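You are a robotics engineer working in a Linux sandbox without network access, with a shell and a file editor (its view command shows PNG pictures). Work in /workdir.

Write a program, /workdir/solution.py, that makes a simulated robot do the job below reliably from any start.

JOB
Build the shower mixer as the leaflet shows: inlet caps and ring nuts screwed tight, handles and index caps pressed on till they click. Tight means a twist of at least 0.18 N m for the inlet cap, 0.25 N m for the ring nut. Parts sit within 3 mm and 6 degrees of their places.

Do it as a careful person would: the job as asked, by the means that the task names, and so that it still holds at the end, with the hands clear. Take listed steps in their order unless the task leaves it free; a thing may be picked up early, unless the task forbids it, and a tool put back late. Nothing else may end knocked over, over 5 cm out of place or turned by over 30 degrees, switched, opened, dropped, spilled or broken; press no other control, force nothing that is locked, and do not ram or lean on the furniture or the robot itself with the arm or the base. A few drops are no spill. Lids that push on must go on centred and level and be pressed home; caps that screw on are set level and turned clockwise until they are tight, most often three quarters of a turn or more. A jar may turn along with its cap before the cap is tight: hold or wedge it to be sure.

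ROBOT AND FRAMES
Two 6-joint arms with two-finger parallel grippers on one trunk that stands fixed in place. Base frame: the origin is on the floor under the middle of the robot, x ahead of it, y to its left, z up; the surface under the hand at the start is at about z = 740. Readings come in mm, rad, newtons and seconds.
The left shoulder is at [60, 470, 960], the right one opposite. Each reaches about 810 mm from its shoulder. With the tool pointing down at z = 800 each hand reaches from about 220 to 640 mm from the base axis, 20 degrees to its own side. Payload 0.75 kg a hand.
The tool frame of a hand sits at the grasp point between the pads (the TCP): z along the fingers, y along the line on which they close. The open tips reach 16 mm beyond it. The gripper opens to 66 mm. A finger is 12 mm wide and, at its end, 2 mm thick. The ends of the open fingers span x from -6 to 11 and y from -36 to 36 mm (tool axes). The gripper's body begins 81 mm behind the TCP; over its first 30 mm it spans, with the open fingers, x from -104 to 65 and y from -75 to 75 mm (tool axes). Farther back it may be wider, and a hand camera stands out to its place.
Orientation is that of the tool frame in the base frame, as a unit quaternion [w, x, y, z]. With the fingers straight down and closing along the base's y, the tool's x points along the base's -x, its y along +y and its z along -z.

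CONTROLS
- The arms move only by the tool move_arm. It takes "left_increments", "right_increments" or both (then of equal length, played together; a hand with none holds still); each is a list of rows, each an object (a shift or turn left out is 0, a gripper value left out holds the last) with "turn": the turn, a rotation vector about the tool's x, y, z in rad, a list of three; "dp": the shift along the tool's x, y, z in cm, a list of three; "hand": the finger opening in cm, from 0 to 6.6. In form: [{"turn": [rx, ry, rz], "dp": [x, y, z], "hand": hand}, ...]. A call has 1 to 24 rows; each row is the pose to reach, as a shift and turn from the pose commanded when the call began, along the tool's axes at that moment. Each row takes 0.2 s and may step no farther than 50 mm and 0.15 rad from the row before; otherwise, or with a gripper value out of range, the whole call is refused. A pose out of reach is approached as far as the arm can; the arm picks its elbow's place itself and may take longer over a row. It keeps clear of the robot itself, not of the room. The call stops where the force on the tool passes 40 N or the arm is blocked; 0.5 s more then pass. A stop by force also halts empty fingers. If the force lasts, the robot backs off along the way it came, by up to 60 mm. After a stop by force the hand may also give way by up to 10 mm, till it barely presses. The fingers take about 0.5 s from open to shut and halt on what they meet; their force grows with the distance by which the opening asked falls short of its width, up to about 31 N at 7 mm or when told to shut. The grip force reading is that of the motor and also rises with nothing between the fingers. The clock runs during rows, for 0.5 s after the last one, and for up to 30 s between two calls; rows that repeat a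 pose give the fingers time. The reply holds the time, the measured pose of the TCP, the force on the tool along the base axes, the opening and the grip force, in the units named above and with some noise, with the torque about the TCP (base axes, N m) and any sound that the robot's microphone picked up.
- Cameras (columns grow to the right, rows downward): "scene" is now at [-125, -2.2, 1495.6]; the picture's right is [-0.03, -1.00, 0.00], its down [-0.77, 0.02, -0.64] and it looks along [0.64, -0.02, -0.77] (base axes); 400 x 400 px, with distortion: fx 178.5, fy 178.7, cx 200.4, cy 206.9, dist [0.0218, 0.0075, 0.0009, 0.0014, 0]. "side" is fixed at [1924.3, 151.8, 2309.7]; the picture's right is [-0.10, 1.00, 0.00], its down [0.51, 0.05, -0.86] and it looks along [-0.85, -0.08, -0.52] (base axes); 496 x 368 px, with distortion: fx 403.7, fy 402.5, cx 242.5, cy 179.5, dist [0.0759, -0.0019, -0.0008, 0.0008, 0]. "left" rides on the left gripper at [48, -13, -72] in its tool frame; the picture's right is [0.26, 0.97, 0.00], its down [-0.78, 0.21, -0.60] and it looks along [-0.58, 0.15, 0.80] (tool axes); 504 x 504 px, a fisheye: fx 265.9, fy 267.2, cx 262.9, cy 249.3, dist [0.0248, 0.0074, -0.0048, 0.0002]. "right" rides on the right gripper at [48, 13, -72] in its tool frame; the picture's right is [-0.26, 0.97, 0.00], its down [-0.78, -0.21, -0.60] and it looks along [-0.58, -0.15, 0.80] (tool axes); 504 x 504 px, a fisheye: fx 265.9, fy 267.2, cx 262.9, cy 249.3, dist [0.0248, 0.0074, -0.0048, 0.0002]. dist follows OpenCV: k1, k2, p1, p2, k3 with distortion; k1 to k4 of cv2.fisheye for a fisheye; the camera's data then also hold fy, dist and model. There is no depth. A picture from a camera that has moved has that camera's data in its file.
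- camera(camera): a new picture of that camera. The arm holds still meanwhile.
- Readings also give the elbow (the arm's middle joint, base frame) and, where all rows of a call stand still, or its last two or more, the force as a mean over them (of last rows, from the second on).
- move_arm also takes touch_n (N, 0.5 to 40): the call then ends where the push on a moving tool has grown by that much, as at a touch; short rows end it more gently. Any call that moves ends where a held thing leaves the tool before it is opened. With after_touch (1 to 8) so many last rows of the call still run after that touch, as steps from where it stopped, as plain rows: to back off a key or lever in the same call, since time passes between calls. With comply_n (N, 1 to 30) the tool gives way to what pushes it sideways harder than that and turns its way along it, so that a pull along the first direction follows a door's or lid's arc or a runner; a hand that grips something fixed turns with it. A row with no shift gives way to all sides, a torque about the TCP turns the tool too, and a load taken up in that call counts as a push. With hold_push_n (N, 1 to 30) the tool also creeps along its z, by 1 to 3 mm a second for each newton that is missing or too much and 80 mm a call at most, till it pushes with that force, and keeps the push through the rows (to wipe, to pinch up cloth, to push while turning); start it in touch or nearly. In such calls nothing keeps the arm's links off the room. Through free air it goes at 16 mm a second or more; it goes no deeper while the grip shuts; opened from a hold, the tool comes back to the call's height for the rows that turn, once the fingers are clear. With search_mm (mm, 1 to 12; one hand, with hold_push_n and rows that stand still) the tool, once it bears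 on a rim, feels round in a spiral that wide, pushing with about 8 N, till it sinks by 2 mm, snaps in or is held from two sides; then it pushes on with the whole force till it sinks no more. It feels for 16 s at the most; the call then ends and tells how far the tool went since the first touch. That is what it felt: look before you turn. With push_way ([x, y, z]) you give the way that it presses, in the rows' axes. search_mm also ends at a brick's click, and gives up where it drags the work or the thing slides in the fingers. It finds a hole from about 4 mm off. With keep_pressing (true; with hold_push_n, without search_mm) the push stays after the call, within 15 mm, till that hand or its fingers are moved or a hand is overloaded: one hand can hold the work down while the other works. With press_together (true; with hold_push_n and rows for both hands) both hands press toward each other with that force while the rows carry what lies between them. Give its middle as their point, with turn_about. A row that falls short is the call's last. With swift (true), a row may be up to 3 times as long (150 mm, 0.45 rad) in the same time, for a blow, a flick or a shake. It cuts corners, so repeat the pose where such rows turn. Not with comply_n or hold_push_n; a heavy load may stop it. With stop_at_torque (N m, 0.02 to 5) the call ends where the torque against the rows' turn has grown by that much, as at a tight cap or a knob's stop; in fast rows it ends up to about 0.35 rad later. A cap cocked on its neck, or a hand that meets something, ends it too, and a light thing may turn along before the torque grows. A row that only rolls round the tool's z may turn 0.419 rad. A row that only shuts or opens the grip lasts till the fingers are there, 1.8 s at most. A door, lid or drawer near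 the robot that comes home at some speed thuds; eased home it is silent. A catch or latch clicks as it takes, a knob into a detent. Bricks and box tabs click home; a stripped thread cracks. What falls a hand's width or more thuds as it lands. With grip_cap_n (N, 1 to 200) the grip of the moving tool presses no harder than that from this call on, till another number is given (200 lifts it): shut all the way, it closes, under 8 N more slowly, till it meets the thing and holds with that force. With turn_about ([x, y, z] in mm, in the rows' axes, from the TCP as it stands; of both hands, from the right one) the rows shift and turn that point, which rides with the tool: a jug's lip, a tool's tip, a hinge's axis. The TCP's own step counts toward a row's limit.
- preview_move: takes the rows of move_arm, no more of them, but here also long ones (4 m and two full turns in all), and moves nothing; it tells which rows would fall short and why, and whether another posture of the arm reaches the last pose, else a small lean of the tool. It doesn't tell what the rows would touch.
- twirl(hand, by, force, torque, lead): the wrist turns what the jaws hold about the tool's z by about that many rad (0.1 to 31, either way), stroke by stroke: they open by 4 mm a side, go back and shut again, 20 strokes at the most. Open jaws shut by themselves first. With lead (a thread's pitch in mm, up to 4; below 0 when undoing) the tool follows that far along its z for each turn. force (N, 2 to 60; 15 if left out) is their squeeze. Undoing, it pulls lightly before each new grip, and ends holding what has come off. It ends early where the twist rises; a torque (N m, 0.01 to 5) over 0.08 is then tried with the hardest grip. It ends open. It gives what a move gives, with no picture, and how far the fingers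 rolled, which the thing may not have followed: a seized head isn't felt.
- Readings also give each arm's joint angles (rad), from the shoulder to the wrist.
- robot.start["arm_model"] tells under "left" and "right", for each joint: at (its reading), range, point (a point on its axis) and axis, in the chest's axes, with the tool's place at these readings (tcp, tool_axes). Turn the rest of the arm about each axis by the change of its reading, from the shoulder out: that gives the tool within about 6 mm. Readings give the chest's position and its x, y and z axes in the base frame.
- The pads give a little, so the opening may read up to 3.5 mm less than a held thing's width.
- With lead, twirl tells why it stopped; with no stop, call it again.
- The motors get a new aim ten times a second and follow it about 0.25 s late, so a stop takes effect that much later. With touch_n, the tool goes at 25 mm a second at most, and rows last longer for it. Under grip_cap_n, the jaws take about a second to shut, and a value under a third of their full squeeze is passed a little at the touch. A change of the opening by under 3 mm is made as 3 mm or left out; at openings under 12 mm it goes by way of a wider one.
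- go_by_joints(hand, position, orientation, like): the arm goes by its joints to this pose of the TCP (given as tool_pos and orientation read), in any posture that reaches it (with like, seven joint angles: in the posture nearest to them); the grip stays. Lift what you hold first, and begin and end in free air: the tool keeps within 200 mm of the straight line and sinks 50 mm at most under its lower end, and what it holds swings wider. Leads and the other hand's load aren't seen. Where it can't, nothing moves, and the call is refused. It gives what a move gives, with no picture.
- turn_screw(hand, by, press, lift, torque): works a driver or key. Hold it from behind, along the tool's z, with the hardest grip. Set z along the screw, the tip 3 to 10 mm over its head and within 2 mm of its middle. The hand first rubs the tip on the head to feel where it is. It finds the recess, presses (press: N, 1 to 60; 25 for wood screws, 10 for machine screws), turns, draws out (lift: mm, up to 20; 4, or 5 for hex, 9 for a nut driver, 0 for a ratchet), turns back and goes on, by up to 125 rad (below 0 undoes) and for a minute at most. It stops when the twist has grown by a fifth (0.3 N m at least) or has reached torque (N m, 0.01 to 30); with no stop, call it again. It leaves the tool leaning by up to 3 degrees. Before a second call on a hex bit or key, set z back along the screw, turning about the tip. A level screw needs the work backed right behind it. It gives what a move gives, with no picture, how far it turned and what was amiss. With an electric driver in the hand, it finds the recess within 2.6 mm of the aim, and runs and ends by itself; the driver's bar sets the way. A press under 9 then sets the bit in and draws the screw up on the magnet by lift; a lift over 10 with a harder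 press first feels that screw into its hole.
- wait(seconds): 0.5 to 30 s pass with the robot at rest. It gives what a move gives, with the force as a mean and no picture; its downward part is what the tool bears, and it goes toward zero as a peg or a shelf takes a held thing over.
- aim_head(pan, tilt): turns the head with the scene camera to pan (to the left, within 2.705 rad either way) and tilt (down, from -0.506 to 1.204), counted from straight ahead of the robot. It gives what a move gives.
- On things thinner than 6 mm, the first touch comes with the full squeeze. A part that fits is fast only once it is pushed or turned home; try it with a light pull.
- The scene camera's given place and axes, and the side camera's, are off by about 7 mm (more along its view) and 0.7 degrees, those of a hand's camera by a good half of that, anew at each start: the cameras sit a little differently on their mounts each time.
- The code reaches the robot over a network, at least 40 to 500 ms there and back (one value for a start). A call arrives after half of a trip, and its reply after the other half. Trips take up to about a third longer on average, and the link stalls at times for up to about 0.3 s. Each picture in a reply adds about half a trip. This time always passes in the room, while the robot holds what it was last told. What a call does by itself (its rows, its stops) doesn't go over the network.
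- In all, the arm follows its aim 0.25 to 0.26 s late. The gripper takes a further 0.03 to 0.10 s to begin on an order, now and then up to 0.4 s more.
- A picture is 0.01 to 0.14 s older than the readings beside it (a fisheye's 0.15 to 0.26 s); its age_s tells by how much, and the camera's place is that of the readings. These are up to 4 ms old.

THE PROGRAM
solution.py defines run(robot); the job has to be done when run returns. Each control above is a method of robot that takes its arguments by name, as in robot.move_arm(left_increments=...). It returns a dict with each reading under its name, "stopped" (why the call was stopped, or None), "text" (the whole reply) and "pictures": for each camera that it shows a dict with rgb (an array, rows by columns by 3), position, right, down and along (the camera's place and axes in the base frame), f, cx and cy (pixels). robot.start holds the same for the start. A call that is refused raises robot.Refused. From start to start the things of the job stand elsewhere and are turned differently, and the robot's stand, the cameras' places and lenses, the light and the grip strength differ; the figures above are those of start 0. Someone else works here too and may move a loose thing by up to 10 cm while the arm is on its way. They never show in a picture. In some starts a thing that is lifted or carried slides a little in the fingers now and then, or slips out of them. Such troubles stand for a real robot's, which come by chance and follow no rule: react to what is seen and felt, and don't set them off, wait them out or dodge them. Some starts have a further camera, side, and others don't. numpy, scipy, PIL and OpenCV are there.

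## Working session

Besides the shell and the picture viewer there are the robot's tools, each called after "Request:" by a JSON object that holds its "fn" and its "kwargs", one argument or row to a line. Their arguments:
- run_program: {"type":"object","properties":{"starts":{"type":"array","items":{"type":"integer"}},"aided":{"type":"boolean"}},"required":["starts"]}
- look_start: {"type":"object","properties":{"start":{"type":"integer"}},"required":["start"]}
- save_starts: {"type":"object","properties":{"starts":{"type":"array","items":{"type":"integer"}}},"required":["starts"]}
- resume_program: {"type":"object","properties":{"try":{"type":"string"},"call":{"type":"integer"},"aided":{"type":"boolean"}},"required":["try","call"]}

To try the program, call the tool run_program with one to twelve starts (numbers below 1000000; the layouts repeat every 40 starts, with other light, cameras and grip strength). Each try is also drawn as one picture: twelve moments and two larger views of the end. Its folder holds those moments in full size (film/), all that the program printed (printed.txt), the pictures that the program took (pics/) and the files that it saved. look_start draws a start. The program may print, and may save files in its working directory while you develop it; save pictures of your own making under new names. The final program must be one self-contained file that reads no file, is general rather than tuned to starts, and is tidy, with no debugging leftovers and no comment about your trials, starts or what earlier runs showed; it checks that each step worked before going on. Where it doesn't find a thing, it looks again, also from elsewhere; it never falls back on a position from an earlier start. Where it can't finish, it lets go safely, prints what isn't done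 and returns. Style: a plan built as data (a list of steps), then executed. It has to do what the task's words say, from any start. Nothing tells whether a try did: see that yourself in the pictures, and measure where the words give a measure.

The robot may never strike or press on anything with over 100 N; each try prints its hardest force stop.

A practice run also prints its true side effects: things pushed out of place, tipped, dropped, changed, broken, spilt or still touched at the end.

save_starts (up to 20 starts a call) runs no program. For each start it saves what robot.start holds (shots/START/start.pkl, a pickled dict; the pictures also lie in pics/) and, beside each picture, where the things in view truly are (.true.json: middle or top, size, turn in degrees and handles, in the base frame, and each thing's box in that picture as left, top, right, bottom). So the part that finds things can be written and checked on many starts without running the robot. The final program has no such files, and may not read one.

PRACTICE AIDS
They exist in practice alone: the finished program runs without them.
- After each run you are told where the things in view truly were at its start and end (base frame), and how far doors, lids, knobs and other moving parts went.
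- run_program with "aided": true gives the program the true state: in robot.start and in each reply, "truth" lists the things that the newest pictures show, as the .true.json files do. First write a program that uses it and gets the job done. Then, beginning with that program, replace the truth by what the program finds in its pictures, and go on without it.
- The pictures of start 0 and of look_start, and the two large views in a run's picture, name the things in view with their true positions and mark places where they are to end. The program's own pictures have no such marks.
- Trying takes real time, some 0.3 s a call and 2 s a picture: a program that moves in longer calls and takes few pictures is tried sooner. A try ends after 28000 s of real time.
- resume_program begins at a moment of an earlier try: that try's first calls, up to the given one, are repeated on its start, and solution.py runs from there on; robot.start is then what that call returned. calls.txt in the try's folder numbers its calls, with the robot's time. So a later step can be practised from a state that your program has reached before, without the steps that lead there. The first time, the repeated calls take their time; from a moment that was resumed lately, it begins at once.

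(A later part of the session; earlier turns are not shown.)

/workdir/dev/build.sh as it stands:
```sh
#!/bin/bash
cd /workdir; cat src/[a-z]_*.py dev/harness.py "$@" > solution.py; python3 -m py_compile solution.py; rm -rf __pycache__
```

View /workdir/runs/037_start289/film.png

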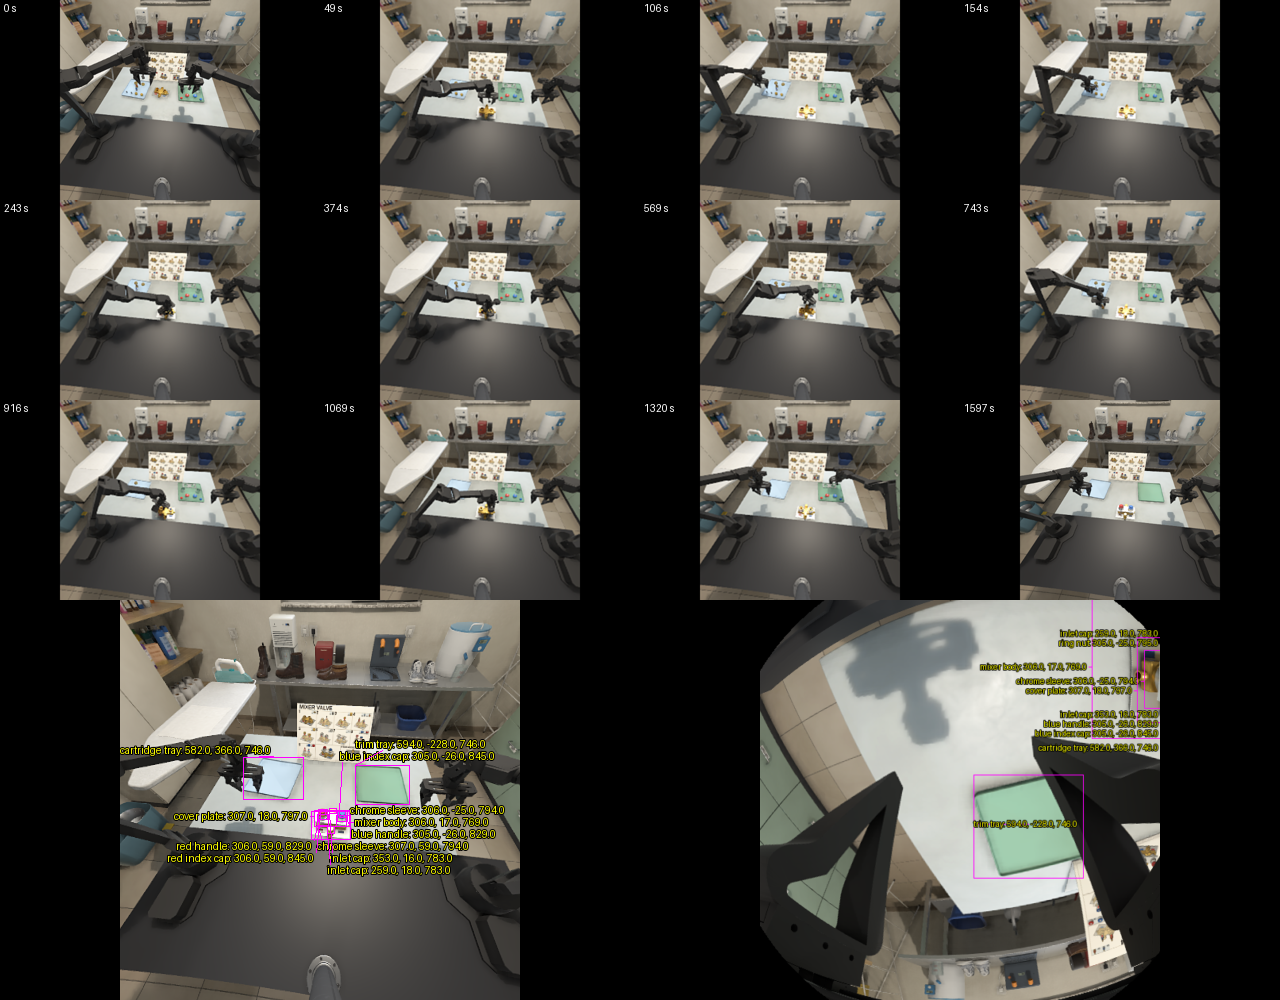

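```bash
cd /workdir; awk '$1>=370 && $1<=480' runs/024_start49/log.txt | grep -v "sees" | cut -c1-210 | head -90
```

```text
372       settle 3 [-0.4  0.6  0.7] [ 3.5  1.6 10.5]
373    gap 12.9
375       held fit 0.56 148 [ 0.6 -0.2  1.  -0.9  0.  -0. ] 12.9
377       held fit 0.57 147 [-0.3  0.2  0.7  0.4 -0.7  0. ] 12.9
379       held fit 0.36 148 [ 0.9  0.6 -0.3  0.7 -0.5  0. ] 12.9
379       body fit 0.5 511 [ 1.   1.6 -0.1  0. ]
381       held fit 0.4 145 [ 1.5  0.3  0.2  0.3 -1.9 -0. ] 12.9
381       body fit 0.51 481 [-0.2 -0.1  0.1 -0.1]
387       settle 5 [0.4 0.4 0.1] [-0.5  2.1 -4.8]
388    mate [ 0.5 -1.1  0.6] [  6.9 -14.8   0.3] q34 [-2.2 79.4] swing 0.0
389    mate [ 2.1 -2.9 -1.7] [-6.8 10.3  7.1]
390       lower -14 [ 4.1 -5.7 -3.6] [-4.3  8.4  9.3]
391       peek TRUE off [3.1 2. ] z [ 51. 119.] tilt 14 yaw -99.0 body [312.  12.] -87
394       held fit 0.58 157 [-9.4  0.8  3.1  1.6 12.2 -0.1] 12.9
396       held fit 0.29 154 [ 1.4 -0.  -0.2 -0.  -0.2 -0. ] 12.9
396       body fit 0.56 568 [-0.4  0.3 -0.2  0.2]
398       held fit 0.36 151 [ 3.4  0.3  0.1  0.2 -3.  -0. ] 12.9
398       body fit 0.53 537 [ 0.1 -0.5  0.6 -0. ]
403       settle 4 [-0.2 -0.1  0.1] [5.8 3.5 0.7]
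404    mate [ 0.6 -0.1  2.1] [  7.  -12.2   0.3] q34 [-1.7 53.4] swing 0.0
405    mate [ 2.4 -2.  -0.6] [-3.8  7.6  5.9]
406       peek TRUE off [1.  1.1] z [ 54. 119.] tilt 8 yaw -98.0 body [312.  12.] -87
409       held fit 0.47 152 [-1.3 -0.1  0.9  0.1  0.6  0. ] 12.9
411       held fit 0.37 151 [ 0.2  0.5 -0.3  0.5  0.4  0. ] 12.9
411       body fit 0.56 552 [-0.3  0.5 -0.5  0. ]
413       held fit 0.37 152 [ 0.2  0.1 -0.3  0.2  0.2  0. ] 12.9
413       body fit 0.51 518 [-0.3  0.2  0.   0.1]
419       settle 5 [ 0.1  0.7 -1.4] [10.2  4.3 -0.8]
420    mate [ 0.8 -0.9  2.8] [  6.6 -11.8  -1.7] q34 [ 0.  49.6] swing 0.0
421    mate [ 2.9 -3.3 -0.7] [-4.5  9.6  4.7]
422       peek TRUE off [1.  1.1] z [ 53. 118.] tilt 7 yaw -98.0 body [312.  12.] -87
425       held fit 0.48 151 [-0.8 -0.6  0.8 -0.7  0.  -0. ] 12.9
427       held fit 0.37 151 [ 0.3  0.5 -0.4  0.4  0.3  0. ] 12.9
427       body fit 0.55 554 [-0.3 -0.1  0.2 -0.1]
429       held fit 0.37 152 [ 0.2  0.1 -0.4  0.2  0.1  0. ] 12.9
429       body fit 0.52 523 [ 0.1 -0.2  0.2  0. ]
432       settle 2 [ 0.1 -0.8  0.5] [0.3 4.  4.1]
433    mate [ 2.3 -1.2  2.1] [  7.5 -13.6  -1.9] q34 [ 0.  48.9] swing 0.0
434    mate [ 2.7 -2.5 -1.2] [-5.9 10.2  2.9]
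435       lower -14 [ 2.9 -3.  -8.3] [ 3.5 -4.6  7.8]
436       lower -20 [ 3.1 -2.8 -9.9] [-1.7  2.3 13.8]
437       peek TRUE off [2.1 2.1] z [ 44. 109.] tilt 6 yaw -98.0 body [312.  12.] -87
440       held fit 0.49 153 [ 0.3 -0.7  0.6 -0.8 -1.3 -0. ] 12.9
442       held fit 0.37 152 [ 0.4  0.4 -0.3  0.4 -0.1  0. ] 12.9
442       body fit 0.55 561 [-0.3  0.4 -0.3 -0.1]
444       held fit 0.39 153 [ 0.2  0.  -0.4  0.1  0.1 -0. ] 12.9
444       body fit 0.53 523 [-0.2 -0.1  0.   0.1]
448       settle 3 [ 0.2  0.2 -0.1] [ 0.9  0.5 -3.3]
449    mate [ 1.2 -1.6  2.5] [  8.7 -14.4  -2.3] q34 [-0.  52.5] swing 0.0
450    mate [ 2.7 -2.5 -4.3] [-3.2  7.9  1.3]
451       lower -14 [  2.1  -2.2 -10.9] [0.5 1.6 3.2]
452       lower -20 [  2.2  -2.  -13.2] [1.7 0.7 9.4]
453       peek TRUE off [1.  1.1] z [ 41. 105.] tilt 4 yaw -96.0 body [312.  12.] -87
454 TROUBLE the red cartridge does not go on TRUE off [-0.1 -0.8] z [ 64. 128.] tilt 4 yaw -96.0 body [312.  12.] -87
457 MOVED red cartridge [328.0, 242.0, 771.0] [740.0, 803.0] tilt 4 from [603. 373. 774.]
457       lower -1 [ 2.7 -3.   2.9] [ 1.7 -1.6 11.7]
458       lower -7 [ 5.7 -5.4  2.4] [-6.2  5.  19.6]
466    part fit 0.68 [324.1 235.9 740.5]
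468    part fit 0.67 [ 0.3  0.6 -0.7] lean 0.12 swing 0.8
468       settle 0 [-0.9  0.3 -1. ] [-0.2  0.8 -6.2]
470       settle 1 [-0.  -0.5  0.6] [-2.7  1.7 -3.3]
471    gap 12.9
473       held fit 0.65 148 [ 0.3 -0.1  1.2 -0.3 -0.7  0. ] 12.9
475       held fit 0.59 146 [-0.2 -0.   0.3  0.1 -0.4 -0. ] 12.9
477       held fit 0.37 147 [ 0.8  0.8 -0.3  0.7 -0.4  0. ] 12.9
477       body fit 0.51 504 [ 0.1  0.2  0.1 -0.2]
479       held fit 0.4 144 [ 1.5  0.8  0.1  0.9 -1.8  0. ] 12.9
479       body fit 0.52 482 [-0.1  0.1  0.1 -0. ]
```

```bash
cd /workdir; grep -l -i crack runs/0[23]*/log.txt | head; grep -h "heard" runs/036_*/log.txt | sed 's/^[0-9]* *//' | sed 's/[0-9.]\+/N/g' | cut -c1-120 | sort | uniq -c | sort -rn | head; dev/build.sh
```

```text
     48 CALL move_arm {} | heard: snap
```

Request:
{"fn": "run_program", "kwargs": {
  "starts": [292,294,295,296,299,300,301,302,303,306,307,329],
  "aided": true
}}

```text
start 292: the program ran to its end; ended at 1393 s after 938 calls; force stops 0; side effects: none; picture: runs/038_start292/film.png
truly, at the start (base frame, mm): mixer body middle [487.0, -1.0, 769.0], turned 111.0 degrees; mesh strainer middle [464.0, 373.0, 755.0], turned -94.0 degrees; red cartridge middle [502.0, 232.0, 774.0], turned 180.0 degrees; chrome sleeve middle [547.0, -221.0, 762.0], turned -90.0 degrees; mesh strainer middle [460.0, 318.0, 755.0], turned -94.0 degrees; blue cartridge middle [559.0, 241.0, 774.0], turned -3.0 degrees; chrome sleeve middle [547.0, -385.0, 762.0], turned -90.0 degrees; cover plate middle [630.0, -303.0, 749.0], turned -90.0 degrees; inlet cap middle [457.0, 263.0, 754.0], turned -94.0 degrees; ring nut middle [621.0, 322.0, 752.0], turned -94.0 degrees; red handle middle [470.0, -263.0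, 759.0], turned -90.0 degrees; red index cap middle [442.0, -205.0, 749.0], turned -90.0 degrees; inlet cap middle [452.0, 202.0, 754.0], turned -94.0 degrees; ring nut middle [615.0, 232.0, 752.0], turned -94.0 degrees; blue handle middle [470.0, -343.0, 759.0], turned -90.0 degrees; blue index cap middle [442.0, -401.0, 749.0], turned -90.0 degrees
truly, at the end (base frame, mm): mixer body middle [299.0, 32.0, 769.0], turned 132.0 degrees; red cartridge middle [327.0, 2.0, 800.0], turned 149.0 degrees; chrome sleeve middle [328.0, 2.0, 794.0], turned -58.0 degrees; blue cartridge middle [271.0, 63.0, 800.0], turned -42.0 degrees; chrome sleeve middle [271.0, 64.0, 794.0], turned -32.0 degrees; cover plate middle [300.0, 33.0, 797.0], turned -48.0 degrees; inlet cap middle [265.0, 1.0, 783.0], turned -159.0 degrees; ring nut middle [328.0, 1.0, 795.0], turned -173.0 degrees; red handle middle [327.0, 2.0, 829.0], turned -56.0 degrees; red index cap middle [327.0, 2.0, 845.0], turned -65.0 degrees; inlet cap middle [334.0, 64.0, 783.0], turned -137.0 degrees; ring nut middle [271.0, 63.0, 795.0], turned -153.0 degrees; blue handle middle [271.0, 63.0, 829.0], turned -38.0 degrees; blue index cap middle [271.0, 63.0, 845.0], turned -32.0 degrees; trim tray middle [542.0, -303.0, 746.0], turned -90.0 degrees; cartridge tray middle [543.0, 282.0, 746.0], turned -94.0 degrees
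The mixer is built.

start 294: the program ran to its end; ended at 1539 s after 977 calls; force stops 0; side effects: none; picture: runs/038_start294/film.png
truly, at the start (base frame, mm): mixer body middle [502.0, 30.0, 769.0], turned 100.0 degrees; mesh strainer middle [458.0, 396.0, 755.0], turned -92.0 degrees; red cartridge middle [536.0, 353.0, 774.0], turned -92.0 degrees; chrome sleeve middle [546.0, -193.0, 762.0], turned -92.0 degrees; mesh strainer middle [456.0, 341.0, 755.0], turned -92.0 degrees; blue cartridge middle [566.0, 306.0, 774.0], turned 154.0 degrees; chrome sleeve middle [540.0, -356.0, 762.0], turned -92.0 degrees; cover plate middle [626.0, -278.0, 749.0], turned -92.0 degrees; inlet cap middle [454.0, 286.0, 754.0], turned -92.0 degrees; ring nut middle [616.0, 350.0, 752.0], turned -92.0 degrees; red handle middle [467.0, -232.0, 759.0], turned -92.0 degrees; red index cap middle [442.0, -173.0, 749.0], turned -92.0 degrees; inlet cap middle [451.0, 224.0, 754.0], turned -92.0 degrees; ring nut middle [613.0, 260.0, 752.0], turned -92.0 degrees; blue handle middle [465.0, -312.0, 759.0], turned -92.0 degrees; blue index cap middle [434.0, -369.0, 749.0], turned -92.0 degrees
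truly, at the end (base frame, mm): mixer body middle [307.0, 2.0, 769.0], turned 159.0 degrees; mesh strainer middle [290.0, -42.0, 779.0], turned -148.0 degrees; red cartridge middle [346.0, -13.0, 800.0], turned -134.0 degrees; chrome sleeve middle [267.0, 17.0, 794.0], turned -55.0 degrees; mesh strainer middle [323.0, 46.0, 779.0], turned -132.0 degrees; blue cartridge middle [268.0, 17.0, 800.0], turned 106.0 degrees; chrome sleeve middle [346.0, -13.0, 794.0], turned -45.0 degrees; cover plate middle [306.0, 2.0, 797.0], turned 159.0 degrees; inlet cap middle [290.0, -42.0, 783.0], turned -163.0 degrees; ring nut middle [267.0, 17.0, 795.0], turned -180.0 degrees; red handle middle [346.0, -13.0, 829.0], turned -64.0 degrees; red index cap middle [346.0, -13.0, 845.0], turned -72.0 degrees; inlet cap middle [323.0, 46.0, 783.0], turned -133.0 degrees; ring nut middle [346.0, -13.0, 795.0], turned -168.0 degrees; blue handle middle [268.0, 17.0, 829.0], turned -45.0 degrees; blue index cap middle [268.0, 17.0, 845.0], turned -41.0 degrees
cover plate: the right arm was stopped: stopped in row 6 (right hand): the held thing left the tool; the commanded pose is now the measured one
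The mixer is built.

start 295: the program ran to its end; ended at 1489 s after 951 calls; force stops 0; side effects: none; picture: runs/038_start295/film.png
truly, at the start (base frame, mm): mixer body middle [550.0, 60.0, 769.0], turned -165.0 degrees; mesh strainer middle [465.0, 415.0, 755.0], turned -90.0 degrees; red cartridge middle [559.0, 366.0, 774.0], turned -70.0 degrees; chrome sleeve middle [522.0, -178.0, 762.0], turned -84.0 degrees; mesh strainer middle [465.0, 360.0, 755.0], turned -90.0 degrees; blue cartridge middle [545.0, 285.0, 774.0], turned -90.0 degrees; chrome sleeve middle [540.0, -341.0, 762.0], turned -84.0 degrees; cover plate middle [614.0, -250.0, 749.0], turned -84.0 degrees; inlet cap middle [465.0, 305.0, 754.0], turned -90.0 degrees; ring nut middle [625.0, 375.0, 752.0], turned -90.0 degrees; red handle middle [450.0, -229.0, 759.0], turned -84.0 degrees; red index cap middle [416.0, -174.0, 749.0], turned -84.0 degrees; inlet cap middle [465.0, 243.0, 754.0], turned -90.0 degrees; ring nut middle [625.0, 285.0, 752.0], turned -90.0 degrees; blue handle middle [459.0, -308.0, 759.0], turned -84.0 degrees; blue index cap middle [438.0, -369.0, 749.0], turned -84.0 degrees
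truly, at the end (base frame, mm): mixer body middle [293.0, 8.0, 769.0], turned -166.0 degrees; red cartridge middle [334.0, 18.0, 800.0], turned -121.0 degrees; chrome sleeve middle [251.0, -2.0, 794.0], turned -48.0 degrees; blue cartridge middle [252.0, -2.0, 800.0], turned -139.0 degrees; chrome sleeve middle [333.0, 18.0, 794.0], turned -39.0 degrees; cover plate middle [292.0, 8.0, 797.0], turned -167.0 degrees; inlet cap middle [282.0, 53.0, 783.0], turned -161.0 degrees; ring nut middle [252.0, -2.0, 795.0], turned 177.0 degrees; red handle middle [334.0, 18.0, 829.0], turned -55.0 degrees; red index cap middle [334.0, 18.0, 845.0], turned -62.0 degrees; inlet cap middle [304.0, -38.0, 783.0], turned -174.0 degrees; ring nut middle [334.0, 18.0, 795.0], turned -164.0 degrees; blue handle middle [252.0, -2.0, 829.0], turned -38.0 degrees; blue index cap middle [252.0, -2.0, 845.0], turned -32.0 degrees; trim tray middle [526.0, -260.0, 746.0], turned -84.0 degrees; cartridge tray middle [550.0, 330.0, 746.0], turned -90.0 degrees
The mixer is built.

start 296: the program ran to its end; ended at 1482 s after 967 calls; force stops 0; side effects: none; picture: runs/038_start296/film.png
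truly, at the start (base frame, mm): mixer body middle [607.0, 110.0, 769.0], turned -32.0 degrees; mesh strainer middle [514.0, 468.0, 755.0], turned -94.0 degrees; red cartridge middle [620.0, 398.0, 774.0], turned 149.0 degrees; chrome sleeve middle [599.0, -136.0, 762.0], turned -97.0 degrees; mesh strainer middle [510.0, 413.0, 755.0], turned -94.0 degrees; blue cartridge middle [574.0, 385.0, 774.0], turned -9.0 degrees; chrome sleeve middle [578.0, -298.0, 762.0], turned -97.0 degrees; cover plate middle [671.0, -228.0, 749.0], turned -97.0 degrees; inlet cap middle [506.0, 358.0, 754.0], turned -94.0 degrees; ring nut middle [670.0, 417.0, 752.0], turned -94.0 degrees; red handle middle [517.0, -168.0, 759.0], turned -97.0 degrees; red index cap middle [497.0, -106.0, 749.0], turned -97.0 degrees; inlet cap middle [502.0, 296.0, 754.0], turned -94.0 degrees; ring nut middle [664.0, 327.0, 752.0], turned -94.0 degrees; blue handle middle [507.0, -247.0, 759.0], turned -97.0 degrees; blue index cap middle [472.0, -301.0, 749.0], turned -97.0 degrees
truly, at the end (base frame, mm): mixer body middle [320.0, 4.0, 769.0], turned 9.0 degrees; red cartridge middle [278.0, -3.0, 800.0], turned 91.0 degrees; chrome sleeve middle [362.0, 11.0, 794.0], turned -71.0 degrees; blue cartridge middle [361.0, 10.0, 800.0], turned -57.0 degrees; chrome sleeve middle [278.0, -2.0, 794.0], turned -48.0 degrees; cover plate middle [320.0, 5.0, 797.0], turned -171.0 degrees; inlet cap middle [312.0, 50.0, 783.0], turned -176.0 degrees; ring nut middle [278.0, -3.0, 795.0], turned 174.0 degrees; red handle middle [278.0, -3.0, 829.0], turned -65.0 degrees; red index cap middle [278.0, -3.0, 845.0], turned -73.0 degrees; inlet cap middle [327.0, -42.0, 783.0], turned -177.0 degrees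; ring nut middle [361.0, 11.0, 795.0], turned -171.0 degrees; blue handle middle [361.0, 10.0, 829.0], turned -66.0 degrees; blue index cap middle [362.0, 10.0, 846.0], turned -62.0 degrees; cartridge tray middle [593.0, 377.0, 746.0], turned -94.0 degrees; trim tray middle [583.0, -216.0, 746.0], turned -97.0 degrees
The mixer is built.

start 299: the program ran to its end; ended at 1498 s after 922 calls; force stops 0; side effects: none; picture: runs/038_start299/film.png
truly, at the start (base frame, mm): mixer body middle [497.0, 76.0, 769.0], turned -21.0 degrees; mesh strainer middle [465.0, 415.0, 755.0], turned -90.0 degrees; red cartridge middle [545.0, 375.0, 774.0], turned -90.0 degrees; chrome sleeve middle [545.0, -173.0, 762.0], turned -89.0 degrees; mesh strainer middle [465.0, 360.0, 755.0], turned -90.0 degrees; blue cartridge middle [536.0, 300.0, 774.0], turned 61.0 degrees; chrome sleeve middle [547.0, -337.0, 762.0], turned -89.0 degrees; cover plate middle [629.0, -254.0, 749.0], turned -89.0 degrees; inlet cap middle [465.0, 305.0, 754.0], turned -90.0 degrees; ring nut middle [625.0, 375.0, 752.0], turned -90.0 degrees; red handle middle [469.0, -216.0, 759.0], turned -89.0 degrees; red index cap middle [440.0, -158.0, 749.0], turned -89.0 degrees; inlet cap middle [465.0, 243.0, 754.0], turned -90.0 degrees; ring nut middle [625.0, 285.0, 752.0], turned -90.0 degrees; blue handle middle [470.0, -296.0, 759.0], turned -89.0 degrees; blue index cap middle [442.0, -354.0, 749.0], turned -89.0 degrees
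truly, at the end (base frame, mm): mixer body middle [301.0, 25.0, 769.0], turned 2.0 degrees; red cartridge middle [259.0, 24.0, 800.0], turned -145.0 degrees; chrome sleeve middle [258.0, 24.0, 794.0], turned -53.0 degrees; blue cartridge middle [343.0, 26.0, 800.0], turned 24.0 degrees; chrome sleeve middle [342.0, 27.0, 794.0], turned -44.0 degrees; cover plate middle [301.0, 27.0, 797.0], turned -178.0 degrees; inlet cap middle [299.0, 72.0, 783.0], turned -164.0 degrees; ring nut middle [343.0, 27.0, 795.0], turned -172.0 degrees; red handle middle [259.0, 24.0, 829.0], turned -53.0 degrees; red index cap middle [259.0, 24.0, 845.0], turned -61.0 degrees; inlet cap middle [302.0, -22.0, 783.0], turned -154.0 degrees; ring nut middle [259.0, 24.0, 795.0], turned -170.0 degrees; blue handle middle [343.0, 26.0, 829.0], turned -51.0 degrees; blue index cap middle [343.0, 26.0, 845.0], turned -45.0 degrees; cartridge tray middle [550.0, 330.0, 746.0], turned -90.0 degrees; trim tray middle [541.0, -255.0, 746.0], turned -89.0 degrees
The mixer is built.

start 300: the program ran to its end; ended at 1519 s after 969 calls; force stops 0; side effects: none; picture: runs/038_start300/film.png
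truly, at the start (base frame, mm): mixer body middle [534.0, 39.0, 769.0], turned 96.0 degrees; mesh strainer middle [465.0, 415.0, 755.0], turned -90.0 degrees; red cartridge middle [528.0, 357.0, 774.0], turned -22.0 degrees; chrome sleeve middle [549.0, -205.0, 762.0], turned -98.0 degrees; mesh strainer middle [465.0, 360.0, 755.0], turned -90.0 degrees; blue cartridge middle [575.0, 284.0, 774.0], turned -131.0 degrees; chrome sleeve middle [525.0, -368.0, 762.0], turned -98.0 degrees; cover plate middle [619.0, -298.0, 749.0], turned -98.0 degrees; inlet cap middle [465.0, 305.0, 754.0], turned -90.0 degrees; ring nut middle [625.0, 375.0, 752.0], turned -90.0 degrees; red handle middle [467.0, -236.0, 759.0], turned -98.0 degrees; red index cap middle [448.0, -174.0, 749.0], turned -98.0 degrees; inlet cap middle [465.0, 243.0, 754.0], turned -90.0 degrees; ring nut middle [625.0, 285.0, 752.0], turned -90.0 degrees; blue handle middle [455.0, -315.0, 759.0], turned -98.0 degrees; blue index cap middle [419.0, -368.0, 749.0], turned -98.0 degrees
truly, at the end (base frame, mm): mixer body middle [312.0, 16.0, 769.0], turned 166.0 degrees; red cartridge middle [352.0, 6.0, 800.0], turned -69.0 degrees; chrome sleeve middle [353.0, 6.0, 794.0], turned -68.0 degrees; blue cartridge middle [272.0, 26.0, 800.0], turned -177.0 degrees; chrome sleeve middle [272.0, 27.0, 794.0], turned -45.0 degrees; cover plate middle [312.0, 16.0, 797.0], turned 166.0 degrees; inlet cap middle [301.0, -29.0, 783.0], turned -168.0 degrees; ring nut middle [353.0, 6.0, 795.0], turned -173.0 degrees; red handle middle [352.0, 6.0, 829.0], turned -70.0 degrees; red index cap middle [352.0, 6.0, 845.0], turned -77.0 degrees; inlet cap middle [324.0, 62.0, 783.0], turned -136.0 degrees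; ring nut middle [271.0, 27.0, 795.0], turned -174.0 degrees; blue handle middle [272.0, 26.0, 829.0], turned -52.0 degrees; blue index cap middle [272.0, 26.0, 845.0], turned -47.0 degrees; cartridge tray middle [550.0, 330.0, 746.0], turned -90.0 degrees; trim tray middle [532.0, -286.0, 746.0], turned -98.0 degrees
The mixer is built.

start 301: the program ran to its end; ended at 1698 s after 982 calls; force stops 0; side effects: none; picture: runs/038_start301/film.png
truly, at the start (base frame, mm): mixer body middle [545.0, -35.0, 769.0], turned 30.0 degrees; mesh strainer middle [509.0, 349.0, 755.0], turned -90.0 degrees; red cartridge middle [589.0, 310.0, 774.0], turned -90.0 degrees; chrome sleeve middle [604.0, -254.0, 762.0], turned -90.0 degrees; mesh strainer middle [509.0, 294.0, 755.0], turned -90.0 degrees; blue cartridge middle [551.0, 238.0, 774.0], turned 23.0 degrees; chrome sleeve middle [605.0, -418.0, 762.0], turned -90.0 degrees; cover plate middle [688.0, -336.0, 749.0], turned -90.0 degrees; inlet cap middle [510.0, 239.0, 754.0], turned -90.0 degrees; ring nut middle [669.0, 311.0, 752.0], turned -90.0 degrees; red handle middle [527.0, -296.0, 759.0], turned -90.0 degrees; red index cap middle [499.0, -239.0, 749.0], turned -90.0 degrees; inlet cap middle [510.0, 177.0, 754.0], turned -90.0 degrees; ring nut middle [670.0, 221.0, 752.0], turned -90.0 degrees; blue handle middle [528.0, -376.0, 759.0], turned -90.0 degrees; blue index cap middle [500.0, -435.0, 749.0], turned -90.0 degrees
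truly, at the end (base frame, mm): mixer body middle [296.0, -4.0, 769.0], turned 13.0 degrees; mesh strainer middle [307.0, -50.0, 779.0], turned -145.0 degrees; red cartridge middle [255.0, -14.0, 800.0], turned -143.0 degrees; chrome sleeve middle [254.0, -14.0, 794.0], turned -43.0 degrees; mesh strainer middle [285.0, 42.0, 779.0], turned -133.0 degrees; blue cartridge middle [337.0, 6.0, 800.0], turned -9.0 degrees; chrome sleeve middle [336.0, 6.0, 794.0], turned -37.0 degrees; cover plate middle [296.0, -3.0, 797.0], turned -167.0 degrees; inlet cap middle [285.0, 41.0, 783.0], turned -133.0 degrees; ring nut middle [337.0, 5.0, 795.0], turned -167.0 degrees; red handle middle [255.0, -14.0, 829.0], turned -41.0 degrees; red index cap middle [255.0, -14.0, 845.0], turned -51.0 degrees; inlet cap middle [307.0, -50.0, 783.0], turned -158.0 degrees; ring nut middle [255.0, -14.0, 795.0], turned -152.0 degrees; blue handle middle [337.0, 6.0, 829.0], turned -41.0 degrees; blue index cap middle [337.0, 6.0, 845.0], turned -35.0 degrees
The mixer is built.

start 302: the program ran to its end; ended at 1706 s after 926 calls; force stops 0; side effects: none; picture: runs/038_start302/film.png
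truly, at the start (base frame, mm): mixer body middle [469.0, 39.0, 769.0], turned -30.0 degrees; mesh strainer middle [456.0, 423.0, 755.0], turned -89.0 degrees; red cartridge middle [509.0, 289.0, 774.0], turned -84.0 degrees; chrome sleeve middle [550.0, -173.0, 762.0], turned -100.0 degrees; blue cartridge middle [550.0, 332.0, 774.0], turned 40.0 degrees; chrome sleeve middle [521.0, -334.0, 762.0], turned -100.0 degrees; cover plate middle [617.0, -269.0, 749.0], turned -100.0 degrees; inlet cap middle [457.0, 313.0, 754.0], turned -89.0 degrees; ring nut middle [616.0, 385.0, 752.0], turned -89.0 degrees; red handle middle [467.0, -201.0, 759.0], turned -100.0 degrees; red index cap middle [449.0, -139.0, 749.0], turned -100.0 degrees; inlet cap middle [458.0, 251.0, 754.0], turned -89.0 degrees; ring nut middle [617.0, 295.0, 752.0], turned -89.0 degrees; blue handle middle [452.0, -279.0, 759.0], turned -100.0 degrees; blue index cap middle [414.0, -331.0, 749.0], turned -100.0 degrees; trim tray middle [530.0, -253.0, 746.0], turned -100.0 degrees
truly, at the end (base frame, mm): mixer body middle [296.0, 21.0, 769.0], turned -9.0 degrees; red cartridge middle [254.0, 28.0, 800.0], turned -126.0 degrees; chrome sleeve middle [338.0, 15.0, 794.0], turned -71.0 degrees; blue cartridge middle [337.0, 14.0, 800.0], turned -3.0 degrees; chrome sleeve middle [254.0, 28.0, 794.0], turned -48.0 degrees; cover plate middle [296.0, 22.0, 797.0], turned 171.0 degrees; inlet cap middle [289.0, -26.0, 783.0], turned -164.0 degrees; ring nut middle [337.0, 15.0, 795.0], turned -173.0 degrees; red handle middle [254.0, 28.0, 829.0], turned -66.0 degrees; red index cap middle [254.0, 28.0, 845.0], turned -73.0 degrees; inlet cap middle [303.0, 67.0, 783.0], turned -152.0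 degrees; ring nut middle [254.0, 27.0, 795.0], turned -159.0 degrees; blue handle middle [337.0, 14.0, 829.0], turned -67.0 degrees; blue index cap middle [337.0, 14.0, 845.0], turned -62.0 degrees; cartridge tray middle [542.0, 339.0, 746.0], turned -89.0 degrees; trim tray middle [530.0, -253.0, 746.0], turned -100.0 degrees
The mixer is built.

start 303: the program ran to its end; ended at 1475 s after 981 calls; force stops 0; side effects: none; picture: runs/038_start303/film.png
truly, at the start (base frame, mm): mixer body middle [545.0, 27.0, 769.0], turned 35.0 degrees; red cartridge middle [499.0, 366.0, 774.0], turned 78.0 degrees; chrome sleeve middle [553.0, -186.0, 762.0], turned -93.0 degrees; blue cartridge middle [530.0, 311.0, 774.0], turned 68.0 degrees; chrome sleeve middle [545.0, -350.0, 762.0], turned -93.0 degrees; cover plate middle [632.0, -273.0, 749.0], turned -93.0 degrees; inlet cap middle [465.0, 305.0, 754.0], turned -90.0 degrees; ring nut middle [625.0, 375.0, 752.0], turned -90.0 degrees; red handle middle [474.0, -224.0, 759.0], turned -93.0 degrees; red index cap middle [449.0, -165.0, 749.0], turned -93.0 degrees; inlet cap middle [465.0, 243.0, 754.0], turned -90.0 degrees; ring nut middle [625.0, 285.0, 752.0], turned -90.0 degrees; blue handle middle [470.0, -304.0, 759.0], turned -93.0 degrees; blue index cap middle [439.0, -361.0, 749.0], turned -93.0 degrees; trim tray middle [544.0, -268.0, 746.0], turned -93.0 degrees
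truly, at the end (base frame, mm): mixer body middle [300.0, 11.0, 769.0], turned 25.0 degrees; red cartridge middle [262.0, -6.0, 800.0], turned 24.0 degrees; chrome sleeve middle [261.0, -6.0, 794.0], turned -55.0 degrees; blue cartridge middle [338.0, 29.0, 800.0], turned 27.0 degrees; chrome sleeve middle [338.0, 29.0, 794.0], turned -48.0 degrees; cover plate middle [299.0, 11.0, 797.0], turned -155.0 degrees; inlet cap middle [280.0, 54.0, 783.0], turned -112.0 degrees; ring nut middle [338.0, 29.0, 795.0], turned -173.0 degrees; red handle middle [262.0, -6.0, 829.0], turned -57.0 degrees; red index cap middle [262.0, -6.0, 845.0], turned -72.0 degrees; inlet cap middle [320.0, -31.0, 783.0], turned -157.0 degrees; ring nut middle [262.0, -6.0, 795.0], turned -174.0 degrees; blue handle middle [338.0, 29.0, 829.0], turned -54.0 degrees; blue index cap middle [338.0, 29.0, 845.0], turned -47.0 degrees; cartridge tray middle [550.0, 330.0, 746.0], turned -90.0 degrees; trim tray middle [544.0, -268.0, 746.0], turned -93.0 degrees
The mixer is built.

start 306: the program ran to its end; ended at 1617 s after 934 calls; force stops 0; side effects: none; picture: runs/038_start306/film.png
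truly, at the start (base frame, mm): mixer body middle [502.0, -37.0, 769.0], turned 26.0 degrees; mesh strainer middle [515.0, 371.0, 755.0], turned -90.0 degrees; red cartridge middle [550.0, 328.0, 774.0], turned -78.0 degrees; chrome sleeve middle [597.0, -223.0, 762.0], turned -96.0 degrees; mesh strainer middle [515.0, 316.0, 755.0], turned -90.0 degrees; blue cartridge middle [597.0, 298.0, 774.0], turned -173.0 degrees; chrome sleeve middle [580.0, -386.0, 762.0], turned -96.0 degrees; cover plate middle [671.0, -313.0, 749.0], turned -96.0 degrees; inlet cap middle [515.0, 261.0, 754.0], turned -90.0 degrees; ring nut middle [675.0, 331.0, 752.0], turned -90.0 degrees; red handle middle [516.0, -257.0, 759.0], turned -96.0 degrees; red index cap middle [494.0, -197.0, 749.0], turned -96.0 degrees; inlet cap middle [515.0, 199.0, 754.0], turned -90.0 degrees; ring nut middle [675.0, 241.0, 752.0], turned -90.0 degrees; blue handle middle [508.0, -337.0, 759.0], turned -96.0 degrees; blue index cap middle [474.0, -392.0, 749.0], turned -96.0 degrees
truly, at the end (base frame, mm): mixer body middle [293.0, -6.0, 769.0], turned 7.0 degrees; mesh strainer middle [299.0, -53.0, 779.0], turned -145.0 degrees; red cartridge middle [252.0, -11.0, 800.0], turned -128.0 degrees; chrome sleeve middle [251.0, -11.0, 794.0], turned -56.0 degrees; blue cartridge middle [335.0, -1.0, 800.0], turned 146.0 degrees; chrome sleeve middle [335.0, -1.0, 794.0], turned -45.0 degrees; cover plate middle [293.0, -6.0, 797.0], turned -173.0 degrees; inlet cap middle [288.0, 41.0, 783.0], turned -155.0 degrees; ring nut middle [335.0, -1.0, 795.0], turned -170.0 degrees; red handle middle [252.0, -11.0, 829.0], turned -54.0 degrees; red index cap middle [252.0, -11.0, 845.0], turned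 -61.0 degrees; inlet cap middle [299.0, -52.0, 783.0], turned -140.0 degrees; ring nut middle [252.0, -11.0, 795.0], turned -170.0 degrees; blue handle middle [335.0, -1.0, 829.0], turned -51.0 degrees; blue index cap middle [335.0, -1.0, 845.0], turned -47.0 degrees; trim tray middle [584.0, -304.0, 746.0], turned -96.0 degrees
The mixer is built.

start 307: the program ran to its end; ended at 1780 s after 963 calls; force stops 0; side effects: none; picture: runs/038_start307/film.png
truly, at the start (base frame, mm): mixer body middle [594.0, 56.0, 769.0], turned 8.0 degrees; mesh strainer middle [515.0, 465.0, 755.0], turned -90.0 degrees; red cartridge middle [626.0, 428.0, 774.0], turned -113.0 degrees; chrome sleeve middle [594.0, -131.0, 762.0], turned -99.0 degrees; mesh strainer middle [515.0, 410.0, 755.0], turned -90.0 degrees; blue cartridge middle [563.0, 401.0, 774.0], turned 98.0 degrees; chrome sleeve middle [567.0, -292.0, 762.0], turned -99.0 degrees; cover plate middle [663.0, -225.0, 749.0], turned -99.0 degrees; inlet cap middle [515.0, 355.0, 754.0], turned -90.0 degrees; ring nut middle [675.0, 425.0, 752.0], turned -90.0 degrees; red handle middle [512.0, -159.0, 759.0], turned -99.0 degrees; red index cap middle [493.0, -97.0, 749.0], turned -99.0 degrees; inlet cap middle [515.0, 293.0, 754.0], turned -90.0 degrees; ring nut middle [675.0, 335.0, 752.0], turned -90.0 degrees; blue handle middle [498.0, -238.0, 759.0], turned -99.0 degrees; blue index cap middle [461.0, -291.0, 749.0], turned -99.0 degrees
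truly, at the end (base frame, mm): mixer body middle [301.0, 2.0, 769.0], turned 6.0 degrees; red cartridge middle [259.0, -2.0, 800.0], turned -175.0 degrees; chrome sleeve middle [343.0, 7.0, 794.0], turned -73.0 degrees; blue cartridge middle [343.0, 6.0, 800.0], turned 44.0 degrees; chrome sleeve middle [259.0, -1.0, 794.0], turned -51.0 degrees; cover plate middle [302.0, 2.0, 797.0], turned -175.0 degrees; inlet cap middle [305.0, -45.0, 783.0], turned -178.0 degrees; ring nut middle [342.0, 6.0, 795.0], turned -175.0 degrees; red handle middle [259.0, -2.0, 829.0], turned -68.0 degrees; red index cap middle [259.0, -2.0, 845.0], turned -74.0 degrees; inlet cap middle [296.0, 49.0, 783.0], turned 136.0 degrees; ring nut middle [259.0, -2.0, 795.0], turned -179.0 degrees; blue handle middle [343.0, 6.0, 829.0], turned -68.0 degrees; blue index cap middle [343.0, 6.0, 845.0], turned -65.0 degrees; cartridge tray middle [600.0, 380.0, 746.0], turned -90.0 degrees; trim tray middle [576.0, -211.0, 746.0], turned -100.0 degrees
inlet cap: the inlet cap is no longer where it was
The mixer is built.

start 329: the program ran to its end; ended at 1527 s after 947 calls; force stops 0; side effects: none; picture: runs/038_start329/film.png
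truly, at the start (base frame, mm): mixer body middle [545.0, 89.0, 769.0], turned -101.0 degrees; mesh strainer middle [507.0, 461.0, 755.0], turned -97.0 degrees; red cartridge middle [603.0, 373.0, 774.0], turned -54.0 degrees; chrome sleeve middle [597.0, -146.0, 762.0], turned -88.0 degrees; mesh strainer middle [500.0, 406.0, 755.0], turned -97.0 degrees; blue cartridge middle [554.0, 362.0, 774.0], turned 6.0 degrees; chrome sleeve middle [602.0, -310.0, 762.0], turned -88.0 degrees; cover plate middle [682.0, -225.0, 749.0], turned -88.0 degrees; inlet cap middle [494.0, 351.0, 754.0], turned -97.0 degrees; ring nut middle [661.0, 402.0, 752.0], turned -97.0 degrees; red handle middle [521.0, -190.0, 759.0], turned -88.0 degrees; red index cap middle [491.0, -133.0, 749.0], turned -88.0 degrees; inlet cap middle [487.0, 290.0, 754.0], turned -97.0 degrees; ring nut middle [651.0, 313.0, 752.0], turned -97.0 degrees; blue handle middle [524.0, -270.0, 759.0], turned -88.0 degrees; blue index cap middle [497.0, -329.0, 749.0], turned -88.0 degrees
truly, at the end (base frame, mm): mixer body middle [309.0, 10.0, 769.0], turned -90.0 degrees; red cartridge middle [309.0, 52.0, 800.0], turned -103.0 degrees; chrome sleeve middle [310.0, -31.0, 794.0], turned -57.0 degrees; blue cartridge middle [309.0, -32.0, 800.0], turned -45.0 degrees; chrome sleeve middle [310.0, 53.0, 794.0], turned -38.0 degrees; cover plate middle [311.0, 12.0, 797.0], turned -90.0 degrees; inlet cap middle [356.0, 10.0, 783.0], turned -179.0 degrees; ring nut middle [309.0, 52.0, 795.0], turned 177.0 degrees; red handle middle [309.0, 52.0, 829.0], turned -54.0 degrees; red index cap middle [309.0, 52.0, 845.0], turned -62.0 degrees; inlet cap middle [262.0, 10.0, 783.0], turned 169.0 degrees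; ring nut middle [309.0, -32.0, 795.0], turned 169.0 degrees; blue handle middle [309.0, -32.0, 829.0], turned -51.0 degrees; blue index cap middle [309.0, -32.0, 845.0], turned -44.0 degrees; cartridge tray middle [581.0, 366.0, 746.0], turned -97.0 degrees; trim tray middle [594.0, -229.0, 746.0], turned -89.0 degrees
The mixer is built.
```

```bash
cd /workdir; grep -E "TROUBLE|astray 2" runs/038_*/log.txt | cut -c1-220; python3 dev/st.py 038 036; grep -h "twists" runs/03[68]_*/log.txt | awk '{m=0; for(i=3;i<=NF;i++) if($i>m) m=$i; print m}' | sort -n | tr '\n' ' '
```

```text
runs/038_start294/log.txt:762 TROUBLE the right arm was stopped: stopped in row 6 (right hand): the held thing left the tool; the commanded pose is now the measured one TRUE off [-310.8  162.4] z [ 4. 14.] tilt 0 yaw -95
runs/038_start307/log.txt:254 TROUBLE the inlet cap is no longer where it was TRUE off [  0.1 -94.3] z [33. 54.] tilt 0 yaw -179.0 body [300.   1.] 6
mixer body 103.75
mesh straine t 50 mates [48] part [0.56 0.67 0.77] held [0.6  0.69 0.88] body [0.47 0.52 0.6 ] settle 1.2 hz [0.4  1.52 3.18] hs [0.82 0.89 0.95]
inlet cap t 204 mates [48] part [0.01 0.63 0.7 ] held [0.11 0.27 0.67] body [0.47 0.54 0.6 ] settle 2.1 hz [-7.05  0.67  5.31] hs [0.26 0.53 0.75]
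cartridge t 53 mates [48] part [0.54 0.61 0.68] held [0.31 0.47 0.6 ] body [0.48 0.53 0.59] settle 1.4 hz [0.12 0.78 5.9 ] hs [0.32 0.42 0.72]
ring nut t 206 mates [48] part [0.63 0.66 0.72] held [0.29 0.44 0.65] body [0.47 0.53 0.59] settle 2.1 hz [-3.36  0.81  4.86] hs [0.21 0.47 0.64]
chrome sleev t 57 mates [48] part [0.53 0.62 0.68] held [0.49 0.53 0.58] body [0.46 0.54 0.59] settle 1.1 hz [-0.95  0.39  1.06] hs [0.53 0.59 0.64]
cover plate t 87 mates [24] part [0.62 0.69 0.83] held [0.56 0.62 0.67] body [0.44 0.48 0.53] settle 1.8 hz [-0.25  0.46  1.41] hs [0.78 0.82 0.85]
handle t 60 mates [47  1] part [0.74 0.77 0.81] held [0.65 0.74 0.8 ] body [0.46 0.51 0.55] settle 1.2 hz [-0.28  0.73  2.27] hs [0.87 0.91 0.99]
index cap t 53 mates [48] part [0.64 0.73 0.8 ] held [0.41 0.55 0.69] body [0.43 0.48 0.54] settle 1.1 hz [-1.7  -0.02  9.36] hs [0.28 0.61 0.69]
0.29 0.3 0.3 0.31 0.31 0.32 0.32 0.32 0.32 0.32 0.33 0.33 0.33 0.34 0.34 0.34 0.34 0.35 0.35 0.35 0.35 0.36 0.36 0.36 0.36 0.37 0.37 0.37 0.38 0.38 0.38 0.38 0.39 0.39 0.39 0.39 0.39 0.39 0.4 0.4 0.4 0.4 0.4 0.41 0.41 0.41 0.41 0.41 0.42 0.45 0.47 0.48 0.49 0.5 0.5 0.5 0.51 0.51 0.51 0.51 0.52 0.52 0.53 0.53 0.53 0.53 0.55 0.55 0.55 0.56 0.56 0.57 0.57 0.57 0.58 0.58 0.59 0.59 0.59 0.6 0.6 0.61 0.61 0.61 0.61 0.63 0.63 0.64 0.65 0.66 0.67 0.68 0.69 0.69 0.7 0.7 
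```

```bash
cd /workdir && cp dev/final_036.py solution.py && wc solution.py && python dev/lint.py; python -c "import ast;ast.parse(open('solution.py').read());print('ok')"; grep -n "open(\|truth\|pickle\|imwrite\|savez" solution.py | head; grep -n "#" solution.py | head -60
```

```text
 1924 12096 91530 solution.py
unused in draw_near {'attempt', 'step'}
ok
18:# ---------------------------------------------------------------- geometry
138:# ---------------------------------------------------------------- shapes
276:# ---------------------------------------------------------------- pictures
444:# ---------------------------------------------------------------- the things of the job
518:# The fingers hold a part where it is width wide, with their tips at the height hold above its foot.
519:# chance is the match that its shape also finds where something else stands.
535:# How a part goes on: the heights of its foot where it meets the rim, where it comes to rest and where
536:# it is home; the radius of the fit; the tilt with which it is set on and how far it then slides toward
537:# its low side (pegs) or away from it (sockets); the twist that makes it tight.
553:# A finger, in tool axes with y counted outward from its tip: three straight edges that show
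554:# against the table, each with its outward direction, and the corners of its three convex pieces.
601:# ---------------------------------------------------------------- arms
681:    # readings
731:    # motion
878:    # camera
999:# ---------------------------------------------------------------- finding things
1261:# ---------------------------------------------------------------- the job
1331:    # getting about
1363:    # the body
1466:    # finding and taking parts
1666:    # putting parts on
1876:# ---------------------------------------------------------------- the plan
```

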